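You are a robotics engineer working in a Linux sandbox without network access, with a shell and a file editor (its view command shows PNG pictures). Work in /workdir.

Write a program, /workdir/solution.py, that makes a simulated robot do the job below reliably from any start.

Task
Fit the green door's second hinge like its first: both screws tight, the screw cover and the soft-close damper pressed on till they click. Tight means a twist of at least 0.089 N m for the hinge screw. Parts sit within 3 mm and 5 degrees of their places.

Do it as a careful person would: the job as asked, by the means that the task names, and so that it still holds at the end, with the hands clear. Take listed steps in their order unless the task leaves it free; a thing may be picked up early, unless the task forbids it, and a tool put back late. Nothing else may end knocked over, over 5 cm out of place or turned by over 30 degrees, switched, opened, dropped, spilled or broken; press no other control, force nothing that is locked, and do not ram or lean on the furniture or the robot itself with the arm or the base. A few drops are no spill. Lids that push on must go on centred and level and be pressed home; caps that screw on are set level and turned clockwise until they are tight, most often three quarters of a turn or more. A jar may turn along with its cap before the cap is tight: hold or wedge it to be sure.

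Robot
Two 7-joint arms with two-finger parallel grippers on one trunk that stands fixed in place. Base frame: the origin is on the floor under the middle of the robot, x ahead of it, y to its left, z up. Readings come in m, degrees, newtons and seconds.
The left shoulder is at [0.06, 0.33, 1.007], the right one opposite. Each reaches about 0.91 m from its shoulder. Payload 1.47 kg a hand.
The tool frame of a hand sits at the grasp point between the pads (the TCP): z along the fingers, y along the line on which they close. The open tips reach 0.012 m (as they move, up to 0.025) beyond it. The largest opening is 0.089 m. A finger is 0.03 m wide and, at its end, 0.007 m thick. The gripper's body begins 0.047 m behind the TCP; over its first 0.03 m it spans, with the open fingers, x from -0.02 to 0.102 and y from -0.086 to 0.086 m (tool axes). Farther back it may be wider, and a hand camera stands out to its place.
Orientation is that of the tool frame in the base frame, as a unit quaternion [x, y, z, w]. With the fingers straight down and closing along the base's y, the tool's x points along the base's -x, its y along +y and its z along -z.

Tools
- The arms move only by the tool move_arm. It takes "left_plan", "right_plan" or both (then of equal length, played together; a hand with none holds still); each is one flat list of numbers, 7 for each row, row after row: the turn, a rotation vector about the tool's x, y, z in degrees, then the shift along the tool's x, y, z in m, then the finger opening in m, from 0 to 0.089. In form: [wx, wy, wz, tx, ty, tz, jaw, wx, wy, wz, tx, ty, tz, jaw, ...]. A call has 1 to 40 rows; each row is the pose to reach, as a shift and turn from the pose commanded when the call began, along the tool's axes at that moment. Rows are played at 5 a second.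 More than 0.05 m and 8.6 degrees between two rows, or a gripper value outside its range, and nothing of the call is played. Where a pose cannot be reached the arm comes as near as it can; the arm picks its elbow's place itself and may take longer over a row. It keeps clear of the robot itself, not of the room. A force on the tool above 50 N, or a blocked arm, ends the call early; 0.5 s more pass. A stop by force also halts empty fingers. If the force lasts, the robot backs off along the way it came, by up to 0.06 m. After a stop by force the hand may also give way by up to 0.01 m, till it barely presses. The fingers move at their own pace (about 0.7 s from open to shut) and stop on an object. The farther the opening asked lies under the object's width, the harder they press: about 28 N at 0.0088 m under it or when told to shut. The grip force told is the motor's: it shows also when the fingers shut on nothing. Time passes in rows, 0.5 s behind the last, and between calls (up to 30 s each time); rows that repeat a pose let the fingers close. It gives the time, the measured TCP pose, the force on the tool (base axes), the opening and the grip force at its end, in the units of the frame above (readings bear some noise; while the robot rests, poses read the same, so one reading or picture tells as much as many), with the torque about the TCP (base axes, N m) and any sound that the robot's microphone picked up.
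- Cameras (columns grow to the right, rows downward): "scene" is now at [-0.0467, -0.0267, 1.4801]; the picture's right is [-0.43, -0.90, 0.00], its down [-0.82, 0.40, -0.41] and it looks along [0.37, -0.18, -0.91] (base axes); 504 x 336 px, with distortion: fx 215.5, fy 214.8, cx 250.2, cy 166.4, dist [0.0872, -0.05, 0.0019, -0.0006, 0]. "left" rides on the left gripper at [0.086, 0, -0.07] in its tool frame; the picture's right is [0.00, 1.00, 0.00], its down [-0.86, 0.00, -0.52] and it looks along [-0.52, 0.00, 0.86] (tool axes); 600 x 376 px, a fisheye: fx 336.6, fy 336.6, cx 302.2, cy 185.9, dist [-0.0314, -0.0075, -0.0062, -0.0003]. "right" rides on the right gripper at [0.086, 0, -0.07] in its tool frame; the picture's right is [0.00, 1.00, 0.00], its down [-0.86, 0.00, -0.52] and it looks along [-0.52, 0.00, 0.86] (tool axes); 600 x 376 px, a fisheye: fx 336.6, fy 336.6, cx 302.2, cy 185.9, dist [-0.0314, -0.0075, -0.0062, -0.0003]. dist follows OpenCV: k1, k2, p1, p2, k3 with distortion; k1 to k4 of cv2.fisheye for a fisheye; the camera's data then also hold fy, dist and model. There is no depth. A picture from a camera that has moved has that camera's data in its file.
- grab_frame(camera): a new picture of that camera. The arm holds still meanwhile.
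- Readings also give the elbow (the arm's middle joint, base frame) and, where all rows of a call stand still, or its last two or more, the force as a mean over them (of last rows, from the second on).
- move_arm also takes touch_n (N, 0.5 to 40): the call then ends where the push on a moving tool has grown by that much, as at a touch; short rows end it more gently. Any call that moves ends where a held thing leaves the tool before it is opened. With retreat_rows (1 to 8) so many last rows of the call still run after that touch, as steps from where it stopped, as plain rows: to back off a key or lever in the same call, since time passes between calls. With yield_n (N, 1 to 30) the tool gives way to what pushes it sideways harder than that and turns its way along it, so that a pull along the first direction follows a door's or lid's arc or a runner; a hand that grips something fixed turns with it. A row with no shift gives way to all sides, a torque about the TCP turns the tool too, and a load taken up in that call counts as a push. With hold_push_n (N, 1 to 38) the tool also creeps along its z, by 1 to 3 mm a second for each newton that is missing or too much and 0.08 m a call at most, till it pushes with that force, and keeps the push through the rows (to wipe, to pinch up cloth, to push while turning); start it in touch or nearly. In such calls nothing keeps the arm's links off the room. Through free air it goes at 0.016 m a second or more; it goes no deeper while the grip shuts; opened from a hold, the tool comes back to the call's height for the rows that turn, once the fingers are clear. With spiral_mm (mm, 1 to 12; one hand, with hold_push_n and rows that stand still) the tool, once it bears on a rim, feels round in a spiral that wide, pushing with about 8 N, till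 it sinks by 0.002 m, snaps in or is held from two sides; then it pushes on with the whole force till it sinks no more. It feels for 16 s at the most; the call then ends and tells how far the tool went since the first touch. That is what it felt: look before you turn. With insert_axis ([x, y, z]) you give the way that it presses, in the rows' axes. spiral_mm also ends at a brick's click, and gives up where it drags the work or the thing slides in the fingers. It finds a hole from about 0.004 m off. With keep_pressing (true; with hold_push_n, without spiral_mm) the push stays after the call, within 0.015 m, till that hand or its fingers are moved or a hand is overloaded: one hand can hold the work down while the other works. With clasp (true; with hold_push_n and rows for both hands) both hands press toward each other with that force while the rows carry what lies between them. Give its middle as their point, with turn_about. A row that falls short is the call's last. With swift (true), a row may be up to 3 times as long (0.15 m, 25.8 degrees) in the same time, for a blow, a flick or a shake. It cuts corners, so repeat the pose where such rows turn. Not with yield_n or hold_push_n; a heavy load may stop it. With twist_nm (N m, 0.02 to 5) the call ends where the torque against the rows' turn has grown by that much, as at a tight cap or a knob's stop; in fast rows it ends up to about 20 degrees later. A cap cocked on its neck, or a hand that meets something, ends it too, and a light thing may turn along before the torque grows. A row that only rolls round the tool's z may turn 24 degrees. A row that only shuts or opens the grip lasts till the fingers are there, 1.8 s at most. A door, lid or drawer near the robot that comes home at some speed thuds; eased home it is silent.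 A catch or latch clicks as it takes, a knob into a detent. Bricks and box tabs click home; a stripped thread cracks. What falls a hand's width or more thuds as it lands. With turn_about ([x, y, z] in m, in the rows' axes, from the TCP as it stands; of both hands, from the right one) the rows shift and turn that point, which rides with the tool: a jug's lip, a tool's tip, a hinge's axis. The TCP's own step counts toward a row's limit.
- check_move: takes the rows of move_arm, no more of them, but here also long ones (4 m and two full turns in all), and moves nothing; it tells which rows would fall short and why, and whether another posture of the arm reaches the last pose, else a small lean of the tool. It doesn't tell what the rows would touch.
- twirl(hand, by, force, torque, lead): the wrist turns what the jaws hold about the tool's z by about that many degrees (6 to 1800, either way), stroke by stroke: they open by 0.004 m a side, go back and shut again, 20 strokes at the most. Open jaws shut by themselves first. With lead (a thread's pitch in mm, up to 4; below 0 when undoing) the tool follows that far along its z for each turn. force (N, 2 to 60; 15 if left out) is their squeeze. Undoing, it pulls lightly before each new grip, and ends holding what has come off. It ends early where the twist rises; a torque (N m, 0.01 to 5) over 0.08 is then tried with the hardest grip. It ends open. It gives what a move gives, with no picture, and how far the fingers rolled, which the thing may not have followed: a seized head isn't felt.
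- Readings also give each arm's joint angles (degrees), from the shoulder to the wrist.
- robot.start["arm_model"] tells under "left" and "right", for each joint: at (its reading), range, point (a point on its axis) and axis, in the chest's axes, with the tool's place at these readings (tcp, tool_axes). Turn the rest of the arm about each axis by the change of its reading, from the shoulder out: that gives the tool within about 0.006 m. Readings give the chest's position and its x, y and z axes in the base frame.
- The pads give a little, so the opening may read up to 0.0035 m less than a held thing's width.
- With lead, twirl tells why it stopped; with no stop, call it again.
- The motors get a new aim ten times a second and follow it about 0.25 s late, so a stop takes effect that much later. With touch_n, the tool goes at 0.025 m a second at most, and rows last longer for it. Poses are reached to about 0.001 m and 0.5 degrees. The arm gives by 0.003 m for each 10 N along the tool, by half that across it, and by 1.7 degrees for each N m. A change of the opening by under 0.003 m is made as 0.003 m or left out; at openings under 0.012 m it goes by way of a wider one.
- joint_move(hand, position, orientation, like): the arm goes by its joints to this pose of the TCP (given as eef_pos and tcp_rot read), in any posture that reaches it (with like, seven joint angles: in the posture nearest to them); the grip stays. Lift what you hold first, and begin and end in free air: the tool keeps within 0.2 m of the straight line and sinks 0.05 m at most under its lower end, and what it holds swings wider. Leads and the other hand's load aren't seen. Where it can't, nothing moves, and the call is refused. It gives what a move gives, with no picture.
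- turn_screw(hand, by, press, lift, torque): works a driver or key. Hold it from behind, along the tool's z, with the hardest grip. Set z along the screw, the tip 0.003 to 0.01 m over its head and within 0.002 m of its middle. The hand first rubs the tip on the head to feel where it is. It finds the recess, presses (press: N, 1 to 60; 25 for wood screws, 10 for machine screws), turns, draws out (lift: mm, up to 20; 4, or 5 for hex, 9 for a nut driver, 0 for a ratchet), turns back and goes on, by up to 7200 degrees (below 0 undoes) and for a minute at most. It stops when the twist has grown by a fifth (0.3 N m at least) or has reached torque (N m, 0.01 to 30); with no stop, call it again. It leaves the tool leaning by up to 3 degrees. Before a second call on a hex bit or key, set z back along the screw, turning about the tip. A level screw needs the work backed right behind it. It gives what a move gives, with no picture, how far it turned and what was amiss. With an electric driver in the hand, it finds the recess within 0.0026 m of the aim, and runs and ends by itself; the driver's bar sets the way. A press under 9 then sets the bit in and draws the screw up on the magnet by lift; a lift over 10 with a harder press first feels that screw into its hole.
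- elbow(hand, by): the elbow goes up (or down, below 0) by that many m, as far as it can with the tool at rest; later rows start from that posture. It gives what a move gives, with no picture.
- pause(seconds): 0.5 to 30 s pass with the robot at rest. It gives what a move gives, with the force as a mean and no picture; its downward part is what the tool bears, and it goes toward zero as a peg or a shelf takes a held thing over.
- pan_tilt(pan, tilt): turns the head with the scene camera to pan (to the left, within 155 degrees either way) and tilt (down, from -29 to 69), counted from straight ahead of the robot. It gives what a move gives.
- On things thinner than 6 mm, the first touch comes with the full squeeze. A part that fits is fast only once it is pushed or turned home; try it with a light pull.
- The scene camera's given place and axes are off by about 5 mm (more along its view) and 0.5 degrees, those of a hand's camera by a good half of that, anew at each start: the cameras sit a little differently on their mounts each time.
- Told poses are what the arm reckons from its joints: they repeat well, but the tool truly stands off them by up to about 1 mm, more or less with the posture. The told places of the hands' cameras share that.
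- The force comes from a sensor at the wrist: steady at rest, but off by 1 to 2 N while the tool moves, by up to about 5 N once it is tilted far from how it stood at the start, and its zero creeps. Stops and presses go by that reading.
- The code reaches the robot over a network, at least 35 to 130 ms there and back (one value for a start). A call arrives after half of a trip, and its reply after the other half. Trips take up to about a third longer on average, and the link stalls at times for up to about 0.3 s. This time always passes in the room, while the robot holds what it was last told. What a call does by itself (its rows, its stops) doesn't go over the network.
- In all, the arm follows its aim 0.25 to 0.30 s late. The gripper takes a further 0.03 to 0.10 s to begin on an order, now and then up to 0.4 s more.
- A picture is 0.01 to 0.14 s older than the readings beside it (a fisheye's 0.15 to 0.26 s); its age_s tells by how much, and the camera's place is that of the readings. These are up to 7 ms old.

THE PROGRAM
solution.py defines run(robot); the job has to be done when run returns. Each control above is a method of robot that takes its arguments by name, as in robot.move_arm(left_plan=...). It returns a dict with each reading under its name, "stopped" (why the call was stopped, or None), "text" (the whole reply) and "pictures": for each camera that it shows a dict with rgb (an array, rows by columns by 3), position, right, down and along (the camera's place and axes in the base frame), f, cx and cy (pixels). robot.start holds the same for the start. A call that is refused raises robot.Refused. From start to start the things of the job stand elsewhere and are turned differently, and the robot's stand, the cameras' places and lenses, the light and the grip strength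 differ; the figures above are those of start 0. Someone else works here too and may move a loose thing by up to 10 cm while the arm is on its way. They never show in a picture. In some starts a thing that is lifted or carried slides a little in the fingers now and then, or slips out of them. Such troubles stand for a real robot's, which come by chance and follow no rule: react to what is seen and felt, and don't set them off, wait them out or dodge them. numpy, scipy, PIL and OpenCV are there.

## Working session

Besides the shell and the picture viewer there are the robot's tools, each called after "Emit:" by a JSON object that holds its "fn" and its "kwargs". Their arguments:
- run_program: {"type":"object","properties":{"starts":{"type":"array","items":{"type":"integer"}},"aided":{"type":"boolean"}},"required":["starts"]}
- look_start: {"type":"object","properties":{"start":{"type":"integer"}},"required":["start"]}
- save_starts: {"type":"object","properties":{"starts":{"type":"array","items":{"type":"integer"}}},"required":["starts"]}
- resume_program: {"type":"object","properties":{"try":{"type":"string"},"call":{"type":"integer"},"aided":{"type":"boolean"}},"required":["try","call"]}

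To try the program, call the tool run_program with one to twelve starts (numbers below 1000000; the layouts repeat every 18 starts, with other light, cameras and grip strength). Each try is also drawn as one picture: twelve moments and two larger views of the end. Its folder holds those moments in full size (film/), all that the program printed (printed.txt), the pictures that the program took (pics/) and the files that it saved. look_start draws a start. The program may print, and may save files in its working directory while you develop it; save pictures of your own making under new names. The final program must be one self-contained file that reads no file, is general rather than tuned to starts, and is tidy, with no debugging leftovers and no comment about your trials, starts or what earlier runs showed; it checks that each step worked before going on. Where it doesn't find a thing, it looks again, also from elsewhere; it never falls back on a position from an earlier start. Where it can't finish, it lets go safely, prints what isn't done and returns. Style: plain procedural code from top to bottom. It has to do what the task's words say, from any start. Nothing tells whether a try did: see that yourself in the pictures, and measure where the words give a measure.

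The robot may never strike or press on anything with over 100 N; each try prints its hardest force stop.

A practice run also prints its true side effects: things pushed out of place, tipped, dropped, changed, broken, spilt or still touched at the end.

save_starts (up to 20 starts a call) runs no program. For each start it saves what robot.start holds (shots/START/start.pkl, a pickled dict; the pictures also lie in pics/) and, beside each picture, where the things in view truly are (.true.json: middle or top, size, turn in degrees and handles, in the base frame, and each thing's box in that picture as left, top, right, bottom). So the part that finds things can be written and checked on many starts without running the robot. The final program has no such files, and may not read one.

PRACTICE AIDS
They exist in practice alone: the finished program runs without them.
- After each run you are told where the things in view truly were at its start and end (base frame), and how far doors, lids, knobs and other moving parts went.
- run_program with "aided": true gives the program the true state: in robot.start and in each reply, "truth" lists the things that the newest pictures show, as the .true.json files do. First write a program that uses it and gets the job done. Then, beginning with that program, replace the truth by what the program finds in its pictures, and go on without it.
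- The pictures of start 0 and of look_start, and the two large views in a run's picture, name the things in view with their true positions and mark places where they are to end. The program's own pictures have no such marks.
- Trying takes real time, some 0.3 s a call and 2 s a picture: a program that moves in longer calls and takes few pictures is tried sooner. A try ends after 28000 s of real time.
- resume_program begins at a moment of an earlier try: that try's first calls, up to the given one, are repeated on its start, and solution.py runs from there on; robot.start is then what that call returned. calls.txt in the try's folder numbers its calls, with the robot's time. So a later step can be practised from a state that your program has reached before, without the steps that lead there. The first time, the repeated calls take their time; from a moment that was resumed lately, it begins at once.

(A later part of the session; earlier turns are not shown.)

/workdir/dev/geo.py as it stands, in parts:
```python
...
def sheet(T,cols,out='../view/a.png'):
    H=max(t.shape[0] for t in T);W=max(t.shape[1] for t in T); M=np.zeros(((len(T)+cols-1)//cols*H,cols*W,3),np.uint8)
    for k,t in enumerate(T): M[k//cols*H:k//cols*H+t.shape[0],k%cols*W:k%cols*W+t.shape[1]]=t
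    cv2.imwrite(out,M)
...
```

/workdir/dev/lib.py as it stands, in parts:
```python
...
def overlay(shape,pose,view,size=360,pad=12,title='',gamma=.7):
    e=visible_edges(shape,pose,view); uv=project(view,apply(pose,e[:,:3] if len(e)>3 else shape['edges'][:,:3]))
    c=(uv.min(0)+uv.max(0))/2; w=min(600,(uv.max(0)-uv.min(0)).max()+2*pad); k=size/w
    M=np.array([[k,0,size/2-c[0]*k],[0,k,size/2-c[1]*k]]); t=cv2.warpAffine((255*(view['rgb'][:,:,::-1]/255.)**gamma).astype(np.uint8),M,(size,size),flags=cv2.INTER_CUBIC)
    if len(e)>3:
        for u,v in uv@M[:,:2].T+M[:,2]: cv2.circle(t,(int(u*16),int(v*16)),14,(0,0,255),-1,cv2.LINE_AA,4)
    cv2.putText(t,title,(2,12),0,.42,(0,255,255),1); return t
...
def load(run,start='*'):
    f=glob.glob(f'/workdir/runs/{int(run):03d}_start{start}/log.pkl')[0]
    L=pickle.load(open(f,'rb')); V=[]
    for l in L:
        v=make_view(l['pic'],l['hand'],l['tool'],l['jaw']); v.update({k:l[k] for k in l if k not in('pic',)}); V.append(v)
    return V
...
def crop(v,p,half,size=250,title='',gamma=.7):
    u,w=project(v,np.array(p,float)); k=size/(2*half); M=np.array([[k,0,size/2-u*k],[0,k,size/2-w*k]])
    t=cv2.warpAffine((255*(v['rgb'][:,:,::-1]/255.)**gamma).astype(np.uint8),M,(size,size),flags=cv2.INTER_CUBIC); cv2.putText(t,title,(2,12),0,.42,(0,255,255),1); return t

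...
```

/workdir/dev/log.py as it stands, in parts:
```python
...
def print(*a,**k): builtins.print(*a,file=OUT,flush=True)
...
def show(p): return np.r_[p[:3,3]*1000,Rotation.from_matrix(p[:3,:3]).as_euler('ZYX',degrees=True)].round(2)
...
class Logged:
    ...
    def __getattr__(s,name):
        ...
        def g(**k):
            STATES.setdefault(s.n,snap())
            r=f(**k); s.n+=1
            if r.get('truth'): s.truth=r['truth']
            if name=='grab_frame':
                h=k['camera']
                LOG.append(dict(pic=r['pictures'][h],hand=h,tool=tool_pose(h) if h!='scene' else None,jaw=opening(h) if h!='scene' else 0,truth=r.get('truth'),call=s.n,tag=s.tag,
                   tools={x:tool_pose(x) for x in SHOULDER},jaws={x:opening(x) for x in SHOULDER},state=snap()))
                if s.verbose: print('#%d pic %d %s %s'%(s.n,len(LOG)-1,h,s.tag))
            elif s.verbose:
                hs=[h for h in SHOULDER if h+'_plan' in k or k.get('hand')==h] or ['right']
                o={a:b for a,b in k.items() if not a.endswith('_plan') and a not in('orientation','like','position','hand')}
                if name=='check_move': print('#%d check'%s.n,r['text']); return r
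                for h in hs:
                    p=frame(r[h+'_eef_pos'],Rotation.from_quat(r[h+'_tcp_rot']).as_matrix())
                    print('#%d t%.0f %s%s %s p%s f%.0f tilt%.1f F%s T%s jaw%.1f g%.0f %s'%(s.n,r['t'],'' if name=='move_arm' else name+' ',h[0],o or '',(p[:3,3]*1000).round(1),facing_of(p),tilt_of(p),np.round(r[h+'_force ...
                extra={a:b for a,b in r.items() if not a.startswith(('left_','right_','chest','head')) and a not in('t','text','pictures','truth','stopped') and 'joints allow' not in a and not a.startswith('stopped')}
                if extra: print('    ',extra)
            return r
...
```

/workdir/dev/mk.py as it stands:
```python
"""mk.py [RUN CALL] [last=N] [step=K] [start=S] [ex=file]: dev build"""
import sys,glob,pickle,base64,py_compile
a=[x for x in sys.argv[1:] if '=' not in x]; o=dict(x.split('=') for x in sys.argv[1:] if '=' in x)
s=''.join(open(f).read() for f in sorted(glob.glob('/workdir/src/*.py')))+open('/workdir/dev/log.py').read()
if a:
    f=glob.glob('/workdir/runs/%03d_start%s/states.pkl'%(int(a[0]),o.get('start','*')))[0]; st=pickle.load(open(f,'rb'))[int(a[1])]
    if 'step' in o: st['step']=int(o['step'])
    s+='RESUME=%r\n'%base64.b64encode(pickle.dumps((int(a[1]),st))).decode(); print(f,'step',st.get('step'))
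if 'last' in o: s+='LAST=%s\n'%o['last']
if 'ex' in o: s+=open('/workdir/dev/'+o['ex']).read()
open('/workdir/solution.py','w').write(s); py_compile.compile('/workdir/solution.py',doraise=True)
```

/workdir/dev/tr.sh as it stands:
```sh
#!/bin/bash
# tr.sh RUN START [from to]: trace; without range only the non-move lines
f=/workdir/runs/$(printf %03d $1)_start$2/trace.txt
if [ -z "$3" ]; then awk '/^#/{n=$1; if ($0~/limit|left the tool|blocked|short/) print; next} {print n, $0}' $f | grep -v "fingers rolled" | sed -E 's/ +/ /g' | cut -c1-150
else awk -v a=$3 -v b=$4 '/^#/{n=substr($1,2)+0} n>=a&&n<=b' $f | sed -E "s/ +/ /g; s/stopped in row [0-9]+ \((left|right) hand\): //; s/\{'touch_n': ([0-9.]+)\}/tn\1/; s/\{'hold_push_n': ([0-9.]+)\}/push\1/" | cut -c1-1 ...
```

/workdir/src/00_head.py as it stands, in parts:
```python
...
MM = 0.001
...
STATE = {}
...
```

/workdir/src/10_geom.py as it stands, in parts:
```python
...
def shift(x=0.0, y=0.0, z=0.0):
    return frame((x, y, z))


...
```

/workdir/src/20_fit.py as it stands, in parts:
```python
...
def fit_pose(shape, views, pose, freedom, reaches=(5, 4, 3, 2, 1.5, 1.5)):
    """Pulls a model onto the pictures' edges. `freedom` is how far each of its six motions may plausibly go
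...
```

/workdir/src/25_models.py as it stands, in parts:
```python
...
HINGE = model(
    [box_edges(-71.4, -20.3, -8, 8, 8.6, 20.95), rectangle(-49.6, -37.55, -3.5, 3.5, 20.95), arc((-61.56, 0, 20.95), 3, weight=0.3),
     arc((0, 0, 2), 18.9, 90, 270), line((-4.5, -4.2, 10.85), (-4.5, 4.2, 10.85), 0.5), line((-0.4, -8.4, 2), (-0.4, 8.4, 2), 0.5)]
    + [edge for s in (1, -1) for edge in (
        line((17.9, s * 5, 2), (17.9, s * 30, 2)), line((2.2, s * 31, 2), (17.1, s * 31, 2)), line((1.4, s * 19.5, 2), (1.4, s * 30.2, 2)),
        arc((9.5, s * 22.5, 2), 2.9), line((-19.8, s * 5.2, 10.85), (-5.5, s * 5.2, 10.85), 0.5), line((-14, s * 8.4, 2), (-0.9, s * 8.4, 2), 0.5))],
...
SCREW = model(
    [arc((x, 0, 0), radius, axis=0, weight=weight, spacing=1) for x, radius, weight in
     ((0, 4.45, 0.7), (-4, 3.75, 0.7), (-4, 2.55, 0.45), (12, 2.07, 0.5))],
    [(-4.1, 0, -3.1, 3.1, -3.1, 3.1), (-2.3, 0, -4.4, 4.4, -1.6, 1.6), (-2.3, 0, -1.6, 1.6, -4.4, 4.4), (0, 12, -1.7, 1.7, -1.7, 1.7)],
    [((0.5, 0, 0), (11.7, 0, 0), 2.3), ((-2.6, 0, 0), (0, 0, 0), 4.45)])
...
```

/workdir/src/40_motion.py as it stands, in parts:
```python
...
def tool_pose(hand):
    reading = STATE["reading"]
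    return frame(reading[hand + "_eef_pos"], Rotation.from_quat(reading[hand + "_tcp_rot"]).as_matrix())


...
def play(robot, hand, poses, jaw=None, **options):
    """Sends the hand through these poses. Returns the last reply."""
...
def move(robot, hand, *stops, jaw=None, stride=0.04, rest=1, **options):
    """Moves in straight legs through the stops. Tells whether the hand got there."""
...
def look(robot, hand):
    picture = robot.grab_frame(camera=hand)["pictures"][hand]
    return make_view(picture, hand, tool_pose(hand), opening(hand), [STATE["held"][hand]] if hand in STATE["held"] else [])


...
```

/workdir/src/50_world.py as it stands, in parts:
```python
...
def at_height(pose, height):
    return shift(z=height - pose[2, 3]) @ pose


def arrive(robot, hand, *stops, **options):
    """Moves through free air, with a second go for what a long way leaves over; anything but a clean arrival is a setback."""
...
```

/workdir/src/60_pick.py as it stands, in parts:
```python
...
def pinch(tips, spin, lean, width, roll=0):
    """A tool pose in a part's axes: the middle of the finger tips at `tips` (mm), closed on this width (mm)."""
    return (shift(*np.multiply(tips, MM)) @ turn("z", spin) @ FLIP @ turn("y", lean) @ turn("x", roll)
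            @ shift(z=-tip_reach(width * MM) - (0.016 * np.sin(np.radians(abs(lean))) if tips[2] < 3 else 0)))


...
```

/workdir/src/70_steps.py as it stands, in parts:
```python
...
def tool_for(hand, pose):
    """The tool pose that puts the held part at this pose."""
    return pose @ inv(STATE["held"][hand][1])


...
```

```bash
cd /workdir; sed -i "s/and 'joints allow' not in a and not a.startswith('stopped')/and 'joints allow' not in a and not a.startswith('stop')/" dev/log.py; sed -i 's/grep -v "fingers rolled"/grep -v "fingers rolled\\|stops so far"/; s/else awk -v a=$3 -v b=$4 \(.*\) $f | sed/else awk -v a=$3 -v b=$4 \1 $f | grep -v "stops so far" | sed/' dev/tr.sh; cd dev; cat > r3.py <<'E'
from lib import *
V={v['call']:v for v in load(36,1)}; out=[]
for c in (114,143,174,219):
    v=V[c]; STATE.update(v['state']); g=STATE['held']['left'][1]; p=v['tool']@g
    q,s=fit_pose(SCREW,[v],p,(1.5,.7,1.5,.5,3,.5)); 
    out.append(overlay(SCREW,p,v,300,pad=25,title='%d nominal %.2f'%(c,s))); print(c,show(inv(p)@q),s,[(t['centre'],t.get('tilt')) for t in v['truth'] if t['name']=='hinge screw' and t['centre'][2]>.8])
    out.append(crop(v,p[:3,3],45,300))
for c in (117,146,177,223):
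    v=V[c]; STATE.update(v['state']); g=STATE['held']['left'][1]; p=v['tools']['left']@g
    out.append(crop(v,p[:3,3],45,300,title=str(c))); print(c,show(p),[(t['centre'],t.get('tilt')) for t in v['truth'] if t['name']=='hinge screw' and t['centre'][2]>.8])
sheet(out,4)
E
python3 r3.py; ./tr.sh 36 1 108 121
```

```text
114 [-0.22  0.01 -0.17  0.   -0.15  0.  ] 0.4338863790244353 [([0.336, 0.005, 0.882], 1)]
143 [-0.16 -0.06 -0.2  -0.01  0.13  0.  ] 0.47180601490706525 [([0.335, 0.006, 0.882], 4)]
174 [-0.22 -0.02 -0.24 -0.   -0.04  0.  ] 0.41194639965062557 [([0.335, 0.005, 0.882], 1)]
219 [-0.45 -0.12 -0.56  0.    0.06  0.  ] 0.47215745326803554 [([0.335, 0.004, 0.882], 1)]
117 [334.88   0.45 881.05 133.22  89.8   53.2 ] [([0.336, 0.006, 0.882], 7)]
146 [ 334.36    3.13  882.83  -57.25   89.94 -137.09] [([0.335, 0.006, 0.881], 5)]
177 [ 334.64    3.17  882.91  -32.28   89.91 -112.41] [([0.335, 0.005, 0.881], 7)]
223 [ 334.92    2.26  883.9  -116.98   89.94  162.32] [([0.335, 0.004, 0.882], 8)]
#108 pic 32 left 
first screw seen 0.62 [ 309.22 -113.48 743.59 66.78 12.49 1.47]
#109 t331 l p[318.1 -94.8 784.6] f-114 tilt1.3 F[0.2 0.2 0. ] T[-0.04 0.04 0. ] jaw13.6 g0 
#110 t333 l tn2.5 p[318.3 -94.6 765.4] f-114 tilt1.3 F[-0.5 0.2 0.9] T[-0.02 0. -0.01] jaw13.6 g0 TOUCH 
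#111 t335 l p[318.3 -94.6 765.4] f-114 tilt1.3 F[-0.1 0.2 0. ] T[-0.02 0. -0.01] jaw4.1 g26 
#112 t336 l p[317.9 -93.9 777.3] f-114 tilt1.3 F[-0.1 0.3 0.2] T[-0.04 -0.01 0. ] jaw4.1 g26 
#113 t340 l p[339.9 29.7 870.1] f-100 tilt77.8 F[2.7 1.1 1.7] T[ 0.21 0.04 -0.34] jaw4.1 g25 
#114 pic 33 left 
held first screw 0.53 [ 5.12 0.27 -4.9 -0.01 -8.03 0. ]
#115 t343 l p[340.1 28.5 866. ] f-100 tilt85.4 F[3.2 1.6 1.8] T[ 0.26 -0.01 -0.4 ] jaw4.1 g26 
#116 t348 r p[336. 1.1 925.1] f-100 tilt0.1 F[-0.4 0.1 -0.1] T[ 0. -0.06 0.01] jaw11.9 g0 
#117 pic 34 right 
offered 0.31 [ 0.02 0.74 -1.76 0.01 0. -0. ]
start the first screw: the head of the first screw is not to be seen
#118 t350 pause r {'seconds': 1.0} p[336. 1. 925.2] f-100 tilt0.1 F[-0.4 0.1 0. ] T[ 0.01 -0.06 0.01] jaw11.9 g0 
#119 t355 r p[ 249.9 -520.1 1099.7] f-45 tilt0.2 F[-0.6 0.2 -0.1] T[-0.01 -0.08 0.02] jaw11.9 g0 
#120 t360 l p[315.4 210.7 792.2] f-90 tilt8.0 F[0.4 0.3 0.2] T[-0.05 0.07 0. ] jaw4.1 g26 
#121 t362 l tn2.5 p[315. 210.7 766.9] f-90 tilt8.0 F[0.1 0.2 0.4] T[-0.02 0.02 -0.01] jaw4.1 g26 the force on the tool passed its limit at 50 N (the readings are from aft
```

View /workdir/view/a.png

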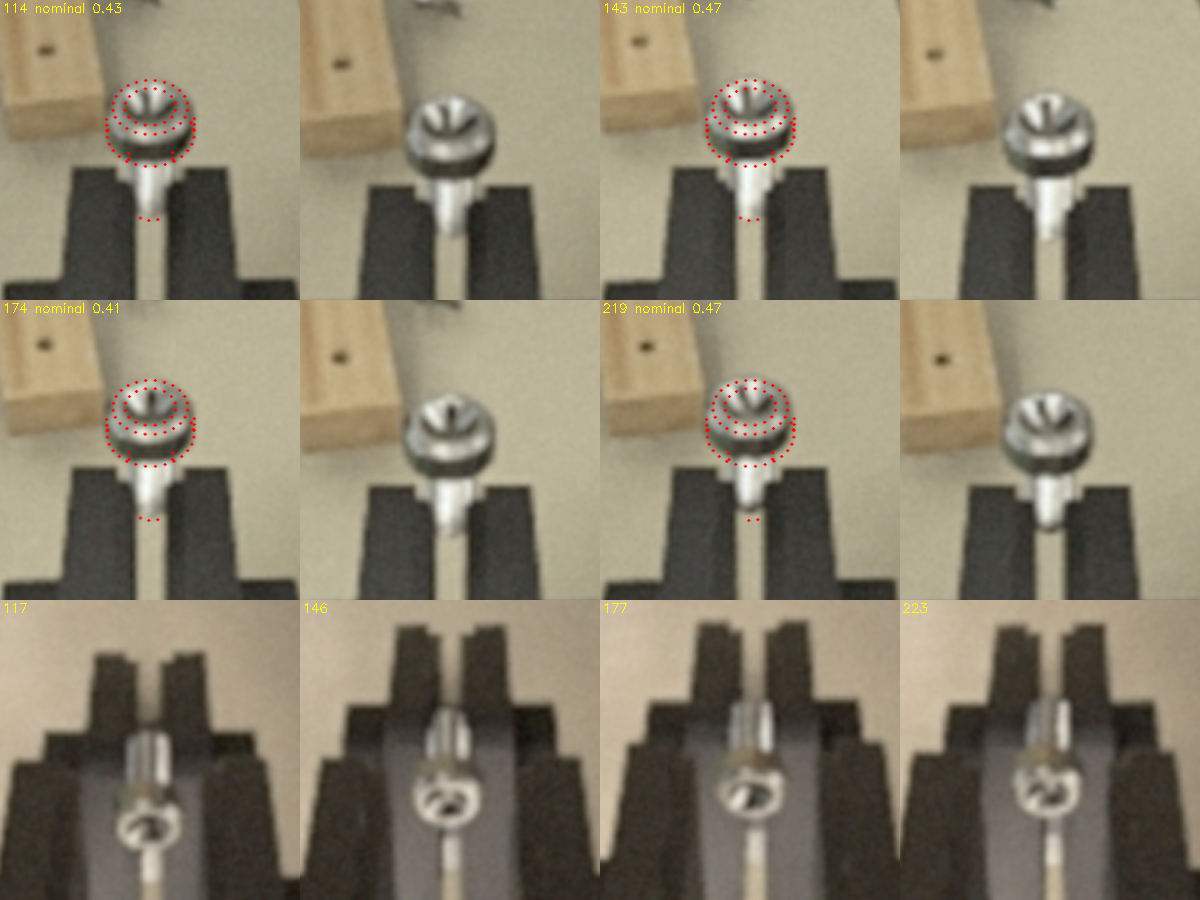

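```bash
cd /workdir/dev; cat > r4.py <<'E'
from lib import *
L=load(36,2); V={v['call']:v for v in L}; out=[]
for v in L:
    T={t['name']:t for t in v['truth'] or []}
    if 'loose cup hinge' in T and 55<v['call']<150:
        t=T['loose cup hinge']; print(v['call'],t['centre'],t.get('yaw'),t.get('tilt'),[(u['centre'],u['tilt']) for u in v['truth'] if u['name']=='hinge screw' and u['centre'][2]>.755])
for c in (82,119):
    v=V[c]; STATE.update(v['state']); out.append(overlay(HINGE,STATE['things']['hinge'],v,600,title=str(c)))
sheet(out,2)
E
python3 r4.py; ./tr.sh 36 2 82 96; ./tr.sh 36 0 148 155
```

```text
59 [0.388, -0.005, 0.767] -90.0 0 []
62 [0.388, -0.005, 0.767] -90.0 0 []
64 [0.388, -0.005, 0.767] -90.0 0 []
70 [0.388, -0.005, 0.767] -90.0 0 [([0.335, 0.006, 0.882], 1)]
73 [0.388, -0.005, 0.767] -90.0 0 [([0.335, 0.006, 0.882], 1)]
82 [0.388, -0.005, 0.767] -90.0 0 [([0.423, -0.026, 0.782], 1)]
99 [0.387, -0.005, 0.766] -90.0 5 [([0.424, -0.028, 0.767], 0)]
101 [0.387, -0.005, 0.766] -90.0 5 [([0.424, -0.028, 0.767], 0)]
107 [0.387, -0.005, 0.766] -90.0 5 [([0.424, -0.028, 0.767], 0), ([0.335, 0.006, 0.881], 6)]
110 [0.387, -0.005, 0.766] -90.0 5 [([0.424, -0.028, 0.767], 0), ([0.335, 0.006, 0.881], 6)]
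119 [0.387, -0.005, 0.766] -90.0 5 [([0.424, -0.028, 0.767], 0), ([0.424, 0.017, 0.781], 6)]
128 [0.387, -0.005, 0.766] -90.0 5 [([0.424, -0.028, 0.767], 0)]
130 [0.387, -0.005, 0.766] -90.0 5 [([0.424, -0.028, 0.767], 0)]
134 [0.387, -0.005, 0.766] -90.0 5 [([0.424, -0.028, 0.767], 0)]
136 [0.387, -0.005, 0.766] -90.0 5 [([0.424, -0.028, 0.767], 0)]
139 [0.387, -0.005, 0.766] -90.0 5 [([0.424, -0.028, 0.767], 0)]
145 [0.387, -0.005, 0.766] -90.0 5 [([0.424, -0.028, 0.767], 0), ([0.423, 0.017, 0.782], 3)]
#82 pic 22 right 
held first screw 0.65 [ 0.03 -0.05 -0.21 -0.05 -1.2 0. ]
fixed hinge 0.61 [ 0.65 -0.44 0.08 -0.55 -0. -0.01]
#83 t222 r p[424. -21.6 803.2] f99 tilt0.2 F[0. 0.3 0.1] T[-0.06 -0.02 0. ] jaw9.3 g28 
#84 t224 r tn1.5 p[424.1 -21.4 799.7] f99 tilt0.2 F[0.3 0.4 0.7] T[-0.06 0.02 0. ] jaw9.3 g28 TOUCH
flange 0.00021367929983950873
#85 t225 r p[423.9 -21.8 802.9] f100 tilt0.3 F[0. 0. 0.1] T[-0.02 -0.01 0. ] jaw9.3 g28 
#86 t226 r p[423.9 -28. 802.2] f100 tilt0.3 F[0.1 0.2 0.2] T[-0.05 -0.02 0. ] jaw9.3 g28 
#87 t228 r tn1.5 p[424.1 -28.3 796.9] f100 tilt0.3 F[0.1 0.3 0.4] T[-0.11 0.01 -0.01] jaw8.7 g28 TOUCH
peck 0 0 0.2 [-0.21 0.04 0.63 0.32 -0.01 -0.37]
#88 t231 r push3 p[424.1 -28.3 796.9] f100 tilt0.3 F[-0.8 -0.6 3.1] T[-0.04 -0.02 0.01] jaw8.7 g28 
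#89 t260 twirl r {'by': 540, 'lead': 1.8, 'force': 15} p[424.1 -26.2 795. ] f-81 tilt0.2 F[-0.2 -0.2 0.2] T[ 0.01 -0.04 0. ] jaw15.5 g0 
 {'fingers rolled': 540.0, 'strokes': 4}
#90 t261 r p[423.9 -26.2 794.9] f-81 tilt0.3 F[-1.3 -0.4 0.3] T[-0.01 -0.03 0. ] jaw8.7 g28 
#91 t262 r p[423.9 -26.2 794.9] f-81 tilt0.2 F[ 0.6 0.4 -5.3] T[ 0.01 -0.09 0.01] jaw8.7 g28 
pull 5.6
#92 t263 r p[423.9 -26.2 794.9] f-81 tilt0.2 F[ 0.4 0.3 -5.9] T[-0.01 -0.04 0.01] jaw8.7 g28 
#93 t265 r p[423.9 -26.2 794.9] f-81 tilt0.2 F[0.2 0. 0.2] T[-0.01 0.01 0. ] jaw20.5 g0 
#94 t266 r p[424.1 -26.9 832.3] f-81 tilt0.2 F[-0.1 -0.1 0. ] T[ 0. -0.04 0. ] jaw20.5 g0 
#95 t268 r p[424.2 -25.7 829.7] f-81 tilt0.3 F[ 0.2 -0.1 0.1] T[0. 0.01 0. ] jaw20.5 g0 
== step 4 start the second screw at call 95
#96 t273 r p[ 250.6 -520.9 1098.8] f-45 tilt0.3 F[0. 0.1 0.2] T[-0.02 -0.01 0.01] jaw20.5 g0 
#148 t389 r push3 p[423.9 -32.8 796.4] f100 tilt0.4 F[-0.3 -0.5 2.9] T[-0.01 0.08 -0.01] jaw8.8 g28 
#149 t418 twirl r {'by': 540, 'lead': 1.8, 'force': 15} p[423.7 -31.4 793.5] f-81 tilt0.4 F[0.5 0.2 0.4] T[-0.01 0.05 -0.01] jaw14.8 g0 
 {'fingers rolled': 540.0, 'strokes': 4}
#150 t419 r p[423.7 -31.4 793.4] f-81 tilt0.4 F[1. 0.5 0.3] T[-0.04 0.08 -0.02] jaw8.8 g28 
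#151 t420 r p[423.7 -31.4 793.5] f-81 tilt0.4 F[ 2. 1.5 -5.1] T[0.05 0.04 0. ] jaw8.8 g28 
pull 5.3999999999999995
#152 t422 r p[423.7 -31.4 793.5] f-81 tilt0.4 F[ 1.2 1. -5.3] T[-0.01 0.04 -0.02] jaw8.8 g28 
#153 t423 r p[423.9 -31.2 793.7] f-81 tilt0.3 F[0.8 0.6 0.7] T[-0.01 0.06 -0.02] jaw20.9 g0 
#154 t424 r p[424. -31. 831.] f-81 tilt0.3 F[0.7 0.4 0.3] T[-0.05 0.08 -0.02] jaw20.9 g0 
== step 5 tighten the first screw at call 154
#155 t426 r p[ 424.3 -30.7 1015.9] f-81 tilt0.3 F[0.9 0.2 0.4] T[-0.02 0.11 -0.02] jaw20.9 g0 
```

View /workdir/view/a.png

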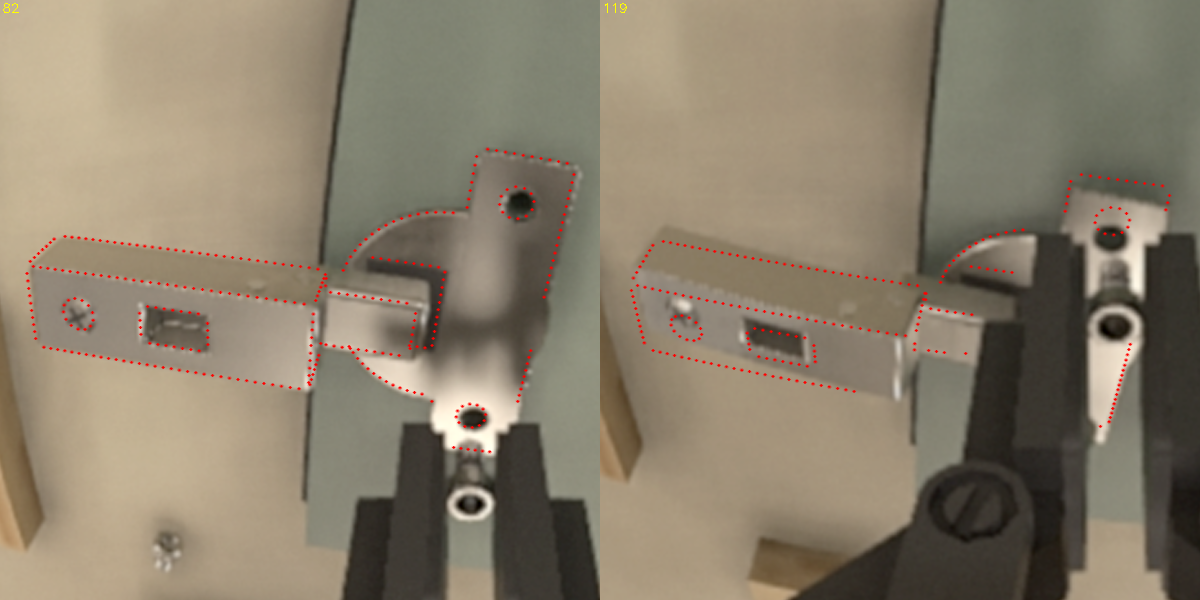

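```bash
cd /workdir
cat > dev/ex7.py <<'E'
def AFTER(robot):
    hand="right"; STATE["held"][hand]=("cover",inv(pinch((0,0,2),0,0,61.4))); 
    g=STATE["held"][hand][1]
    seat=shift(.4236,-.0551,.7634)
    goal=tool_for(hand,seat); print(show(goal))
    arrive(robot,hand,shift(z=.01)@goal)
    robot.verbose=0
    for x,y in [(0,0),(.6,0),(1.2,0),(1.8,0),(2.6,0),(-.6,0),(-1.2,0),(-1.8,0),(0,.6),(0,1.2),(0,1.8),(0,-.6),(0,-1.2),(0,-1.8)]:
        G=shift(x*MM,y*MM)@goal
        move(robot,hand,at_height(tool_pose(hand),goal[2,3]+.0065),shift(z=.0065)@G,rest=1)
        move(robot,hand,shift(z=.0005)@G,stride=.001,touch_n=2)
        print(x,y,show(inv(seat)@tool_pose(hand)@g),STATE["reading"]["right_force"])
    robot.verbose=1
    G=shift(-.0018,.0012)@goal
    move(robot,hand,at_height(tool_pose(hand),goal[2,3]+.0065),shift(z=.0065)@G,rest=1)
    r=play(robot,hand,[STATE["aim"][hand]]*5,hold_push_n=10,spiral_mm=3)
    print(r["text"][-600:]); print(show(inv(seat)@tool_pose(hand)@g))
    look(robot,hand); print(T(robot,"hinge screw cover"))
E
python3 dev/mk.py 35 177 ex=ex7.py
```

```text
/workdir/runs/035_start0/states.pkl step 6
```

Emit:
{"fn": "resume_program", "kwargs": {"try": "035_start0", "call": 177, "aided": true}}

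```text
start 0: the program ran to its end; ended at 557 s after 32 calls; force stops 0; side effects: dh cover is still touched; picture: runs/037_start0/film.png
truly, at the start (base frame, m): loose cup hinge middle [0.297, -0.238, 0.752], turned -15.0 degrees; hinge screw middle [0.351, -0.068, 0.743], turned -113.0 degrees; hinge screw middle [0.357, -0.134, 0.743], turned -34.0 degrees; hinge screw cover middle [0.274, -0.059, 0.745], turned 12.0 degrees; soft-close damper middle [0.282, 0.062, 0.751], turned 137.0 degrees; electric cross screwdriver middle [0.469, -0.235, 0.899], turned -91.0 degrees; way bar (green end pushed in: it drives in; red: o middle [0.464, -0.235, 0.848], slid to 0.005 (shut -0.005, open 0.005); electric cross screwdriver shaft middle [0.47, -0.235, 0.795], turned to 0.0 degrees (shut 0.0, open 360.0); tool block middle [0.47, -0.235, 0.775], turned -91.0 degrees; hinge leaflet middle [0.709, -0.015, 0.873], turned -90.0 degrees; handover label middle [0.433, 0.335, 0.8], turned -90.0 degrees; label feeder middle [0.473, 0.335, 0.77], turned -90.0 degrees
truly, at the end (base frame, m): loose cup hinge middle [0.388, -0.055, 0.767], turned -90.0 degrees; hinge screw cover middle [0.424, -0.056, 0.77], turned -90.0 degrees; soft-close damper middle [0.282, 0.062, 0.751], turned 137.0 degrees; electric cross screwdriver shaft middle [0.469, -0.235, 0.795], turned to -2822.6 degrees (shut 0.0, open 360.0); tool block middle [0.47, -0.235, 0.775], turned -91.0 degrees; way bar (green end pushed in: it drives in; red: o middle [0.463, -0.234, 0.848], slid to 0.005 (shut -0.005, open 0.005); electric cross screwdriver middle [0.467, -0.233, 0.899], turned -90.0 degrees; hinge leaflet middle [0.709, -0.015, 0.873], turned -90.0 degrees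; handover box right front ear middle [0.277, 0.508, 0.741], turned to -0.0 degrees (shut 90.0, open 0.0); handover box front wall middle [0.276, 0.61, 0.741], turned to 0.0 degrees (shut 90.0, open 0.0); handover box right outer wall middle [0.357, 0.497, 0.741], turned to -0.0 degrees (shut 90.0, open 0.0); handover box right wall top middle [0.357, 0.464, 0.741], turned to -0.0 degrees (shut 90.0, open 0.0); handover box right inner wall middle [0.357, 0.432, 0.741], turned to -0.0 degrees (shut 90.0, open 0.0); handover box middle [0.357, 0.61, 0.741], turned -90.0 degrees; handover label middle [0.433, 0.335, 0.8], turned -90.0 degrees; label feeder middle [0.473, 0.335, 0.77], turned -90.0 degrees
truly, parts that move: way bar (green end pushed in: it drives in; red: o slides from -5 (shut) to 5 (open) mm: 5 at the start, 5 to 5 on the way, 5 at the end; electric cross screwdriver shaft turns from 0 (shut) to 360 (open) degrees: 0 at the start, -2822.6 to 0 on the way, -2822.6 at the end; handover box right front ear turns from 90 (shut) to 0 (open) degrees: -0 at the start, -0 to -0 on the way, -0 at the end; handover box front wall turns from 90 (shut) to 0 (open) degrees: 0 at the start, 0 to 0 on the way, 0 at the end; handover box right outer wall turns from 90 (shut) to 0 (open) degrees: -0 at the start, -0 to -0 on the way, -0 at the end; handover box right wall top turns from 90 (shut) to 0 (open) degrees: -0 at the start, -0 to -0 on the way, -0 at the end; handover box right inner wall turns from 90 (shut) to 0 (open) degrees: -0 at the start, -0 to -0 on the way, -0 at the end
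== end at call 209 t 556.8
```

```bash
cd /workdir; sed -E 's/ +/ /g' runs/037_start0/trace.txt | cut -c1-300 | grep -v "^left_\|^right_\|^chest"
```

```text
[423.6 -55.1 785.95 0. 0. 180. ]
#178 t503 r p[423.8 -55.5 795.8] f0 tilt0.3 F[0.5 0. 0.5] T[ 0.01 0.06 -0.02] jaw61.9 g28 
0 0 [0.01 0.15 1.75 0. 0.23 0.11] [0.7, -0.6, 0.9]
0.6 0 [ 0.75 -0.05 3.45 -0. 0.11 -0.11] [-0.2, -0.7, 0.3]
1.2 0 [ 0.95 -0.05 1.95 -0. 0.11 -0.11] [-0.1, -0.3, 0.8]
1.8 0 [ 2.05 0.25 4.55 -0. 0.11 -0.11] [0.5, 0.0, 0.7]
2.6 0 [ 2.75 -0.46 4.46 -0. -0.11 0.34] [0.4, 0.0, 0.7]
-0.6 0 [-0.25 0.45 4.45 -0. 0.11 -0.11] [0.5, -0.1, 0.6]
-1.2 0 [-1.55 0.25 4.35 -0. 0.11 -0.11] [0.2, -0.1, 0.2]
-1.8 0 [-1.62 -0.35 4.16 -0. -0.46 0.11] [0.3, 0.0, 0.9]
0 0.6 [ 0.31 0.31 4.56 -0. 0.23 -0.23] [-0.2, 0.1, 0.2]
0 1.2 [-0.7 0.94 4.46 0. 0. 0.34] [0.4, 0.1, 0.8]
0 1.8 [-0.05 2.25 4.65 -0. 0.11 -0.11] [0.4, 0.2, 0.6]
0 -0.6 [-0.15 0.15 4.65 -0. 0.11 -0.11] [0.5, 0.0, 0.4]
0 -1.2 [ 0.63 -1.45 4.26 -0. -0.57 0.11] [0.5, -0.1, 0.8]
0 -1.8 [ 0.01 -2.25 4.55 -0. 0.23 -0.11] [0.3, -0.2, 1.1]
#207 t544 r p[421.4 -53.8 791.9] f-0 tilt0.3 F[ 0.5 -0.1 0.4] T[ 0.03 0.05 -0.02] jaw61.9 g28 
#208 t557 r {'hold_push_n': 10, 'spiral_mm': 3} p[423.9 -55.8 787.8] f-0 tilt0.4 F[0.5 0. 1.1] T[ 0.02 0.06 -0.01] jaw61.9 g28 stopped in row 5 (right hand): it sank and bears again, or is held from two sides; the commanded pose is now the measure
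 {'the right tool went since the first touch': [0.0014, -0.0026, -0.0025]}
9, 0.06, 8.22]
right joints allow a turn about the tool's z of: [180.0, -250.0]
the right tool went since the first touch: [0.0014, -0.0026, -0.0025]
head pan, tilt: [-25.8, 65.6]
stopped in row 5 (right hand): it sank and bears again, or is held from two sides; the commanded pose is now the measured one
[ 0.35 -0.56 1.86 -0.34 -0.11 0.34]
#209 pic 0 right 
[([424.0, -56.0, 770.0], 0, -90.0)]
== end at call 209 t 556.8
```

```bash
cd /workdir; dev/tr.sh 36 1 300 333 | grep -v "seen\|pic" | tail -28; python3 - <<'E'
import re
L=[l.split() for l in open('/workdir/runs/036_start0/calls.txt')]
L=[(int(l[0]),float(l[1]),l[3]) for l in L if l[0].isdigit()]
print(' '.join('%d%s:%.0f'%(n,'' if k=='move_arm' else k[0],t-L[i-1][1] if i else t) for i,(n,t,k) in enumerate(L[:195]) if (t-L[i-1][1] if i else t)>2.5))
print([(n,t) for n,t,k in L if n in (30,56,84,119,154,169,176,182,192)])
E
```

```text
#309 t846 r p[ 473.8 -104.8 812.1] f1 tilt0.5 F[-1. -0.3 -0.3] T[ 0.06 -0.15 0. ] jaw74.5 g0 
#310 t847 r p[ 474.5 -105.2 820.6] f0 tilt0.2 F[-1.2 -0.3 -0.3] T[ 0.06 -0.17 0. ] jaw74.5 g0 
seated cover 0.62 [ 0.19 0.36 0.22 -0.15 -1.45 -0.01]
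== step 9 press the damper on at call 311
#312 t848 r p[ 475.5 -105.6 848.2] f0 tilt0.2 F[-0.9 -0.4 -0.2] T[ 0.06 -0.13 0. ] jaw74.5 g0 
#313 t853 r p[360.5 110.6 847.9] f90 tilt0.3 F[-1. -0.5 0. ] T[ 0.08 -0.16 0. ] jaw35.1 g0 
#315 t855 r p[360.4 109.4 802.9] f90 tilt0.3 F[-1.1 -0.8 -0.4] T[ 0.13 -0.16 0.01] jaw35.7 g0 
#317 t856 r p[360.7 109.7 793.4] f90 tilt0.3 F[-1.1 -0.5 0. ] T[ 0.08 -0.16 0.01] jaw35.1 g0 
#318 t858 r tn2.5 p[360.2 109.8 773. ] f90 tilt0.3 F[-1. -0.1 0.4] T[ 0.03 -0.15 0. ] jaw35.1 g0 
#319 t860 r p[360.1 109.8 773.1] f90 tilt0.3 F[-0.8 -0.2 0.1] T[ 0.04 -0.13 0.01] jaw22.0 g28 
#320 t861 r p[360.3 110.1 785.5] f90 tilt0.3 F[-0.6 -0.5 0.1] T[ 0.08 -0.09 0. ] jaw22.0 g28 
#321 t865 r p[ 403.6 -104.8 836.8] f-0 tilt0.1 F[-1.1 -0.3 0. ] T[ 0.05 -0.16 0. ] jaw22.0 g28 
held damper 0.51 [-0.01 -0.02 -0. 0.01 -0.82 0.03]
fixed hinge 0.53 [-0.12 -0.58 0.03 0.15 -0. 0. ]
#323 t866 r p[ 424.4 -105.7 822.5] f0 tilt0.9 F[-1.2 -0.4 -0.3] T[ 0.07 -0.18 0. ] jaw22.0 g29 
#324 t869 r tn2.5 p[ 424. -105.4 808.8] f0 tilt0.9 F[-0.9 -0.4 0.6] T[ 0.06 -0.15 0. ] jaw22.0 g28 TOUCH
#325 t870 r tn2.5 p[ 424.1 -105.4 808.8] f0 tilt0.9 F[-1.1 -0.2 0.8] T[ 0.03 -0.17 0. ] jaw22.0 g28 TOUCH
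first touch 0.002161138462451806
#326 t872 r push8 p[ 424.5 -105.4 808.5] f0 tilt0.9 F[-3.5 -2.1 7.6] T[ 0.01 -0.09 0.01] jaw22.0 g28 
#327 t874 r push15 p[ 424.6 -105.2 808.2] f0 tilt0.8 F[-5.6 -4.7 15.6] T[-0.05 -0.02 0.05] jaw22.0 g28 
#328 t876 r push22 p[ 424.1 -105.8 807.3] f0 tilt0.5 F[-10.2 -6. 20.9] T[-0.06 -0.11 0. ] jaw22.0 g28 
#329 t878 r p[ 424. -105.8 807.3] f0 tilt0.3 F[-1.2 -0.1 0.1] T[ 0.03 -0.19 0.01] jaw34.5 g0 
#330 t880 r p[ 424.1 -105.7 832.5] f-0 tilt0.6 F[-1.2 -0.6 0. ] T[ 0.1 -0.17 0. ] jaw34.5 g0 
#331 t880 r p[ 424.4 -105.7 842.4] f0 tilt0.3 F[-0.8 -0.3 -0.1] T[ 0.05 -0.12 0. ] jaw34.5 g0 
seated damper 0.65 [ 0.23 0.15 0.62 0.22 0.14 -0.04]
#333 t886 r p[ 251.1 -519.7 1101.4] f-45 tilt0.5 F[-1.2 -0.3 -0.1] T[ 0.05 -0.17 0. ] jaw34.5 g0 
Done: the hinge is fitted.
== end at call 333 t 885.9
2j:4 4j:4 5:4 7:4 9:5 10:3 12:3 14:3 18:3 20:4 22:9 26:8 27:8 31:34 35:6 36:8 40:8 41:8 45:12 53:5 57:5 58:6 60:3 66:4 85:5 86:8 94:6 97:5 105:8 106:7 113:3 114t:29 120:5 121:6 129:8 132:5 140:8 141:7 148:3 149t:29 156:4 159:5 161:3 165t:23 173t:21 177:3 180:4 183:5 191:4
[(30, 71.7), (56, 173.0), (84, 217.7), (119, 320.6), (154, 424.4), (169, 472.6), (176, 501.1), (182, 512.8), (192, 531.4)]
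```

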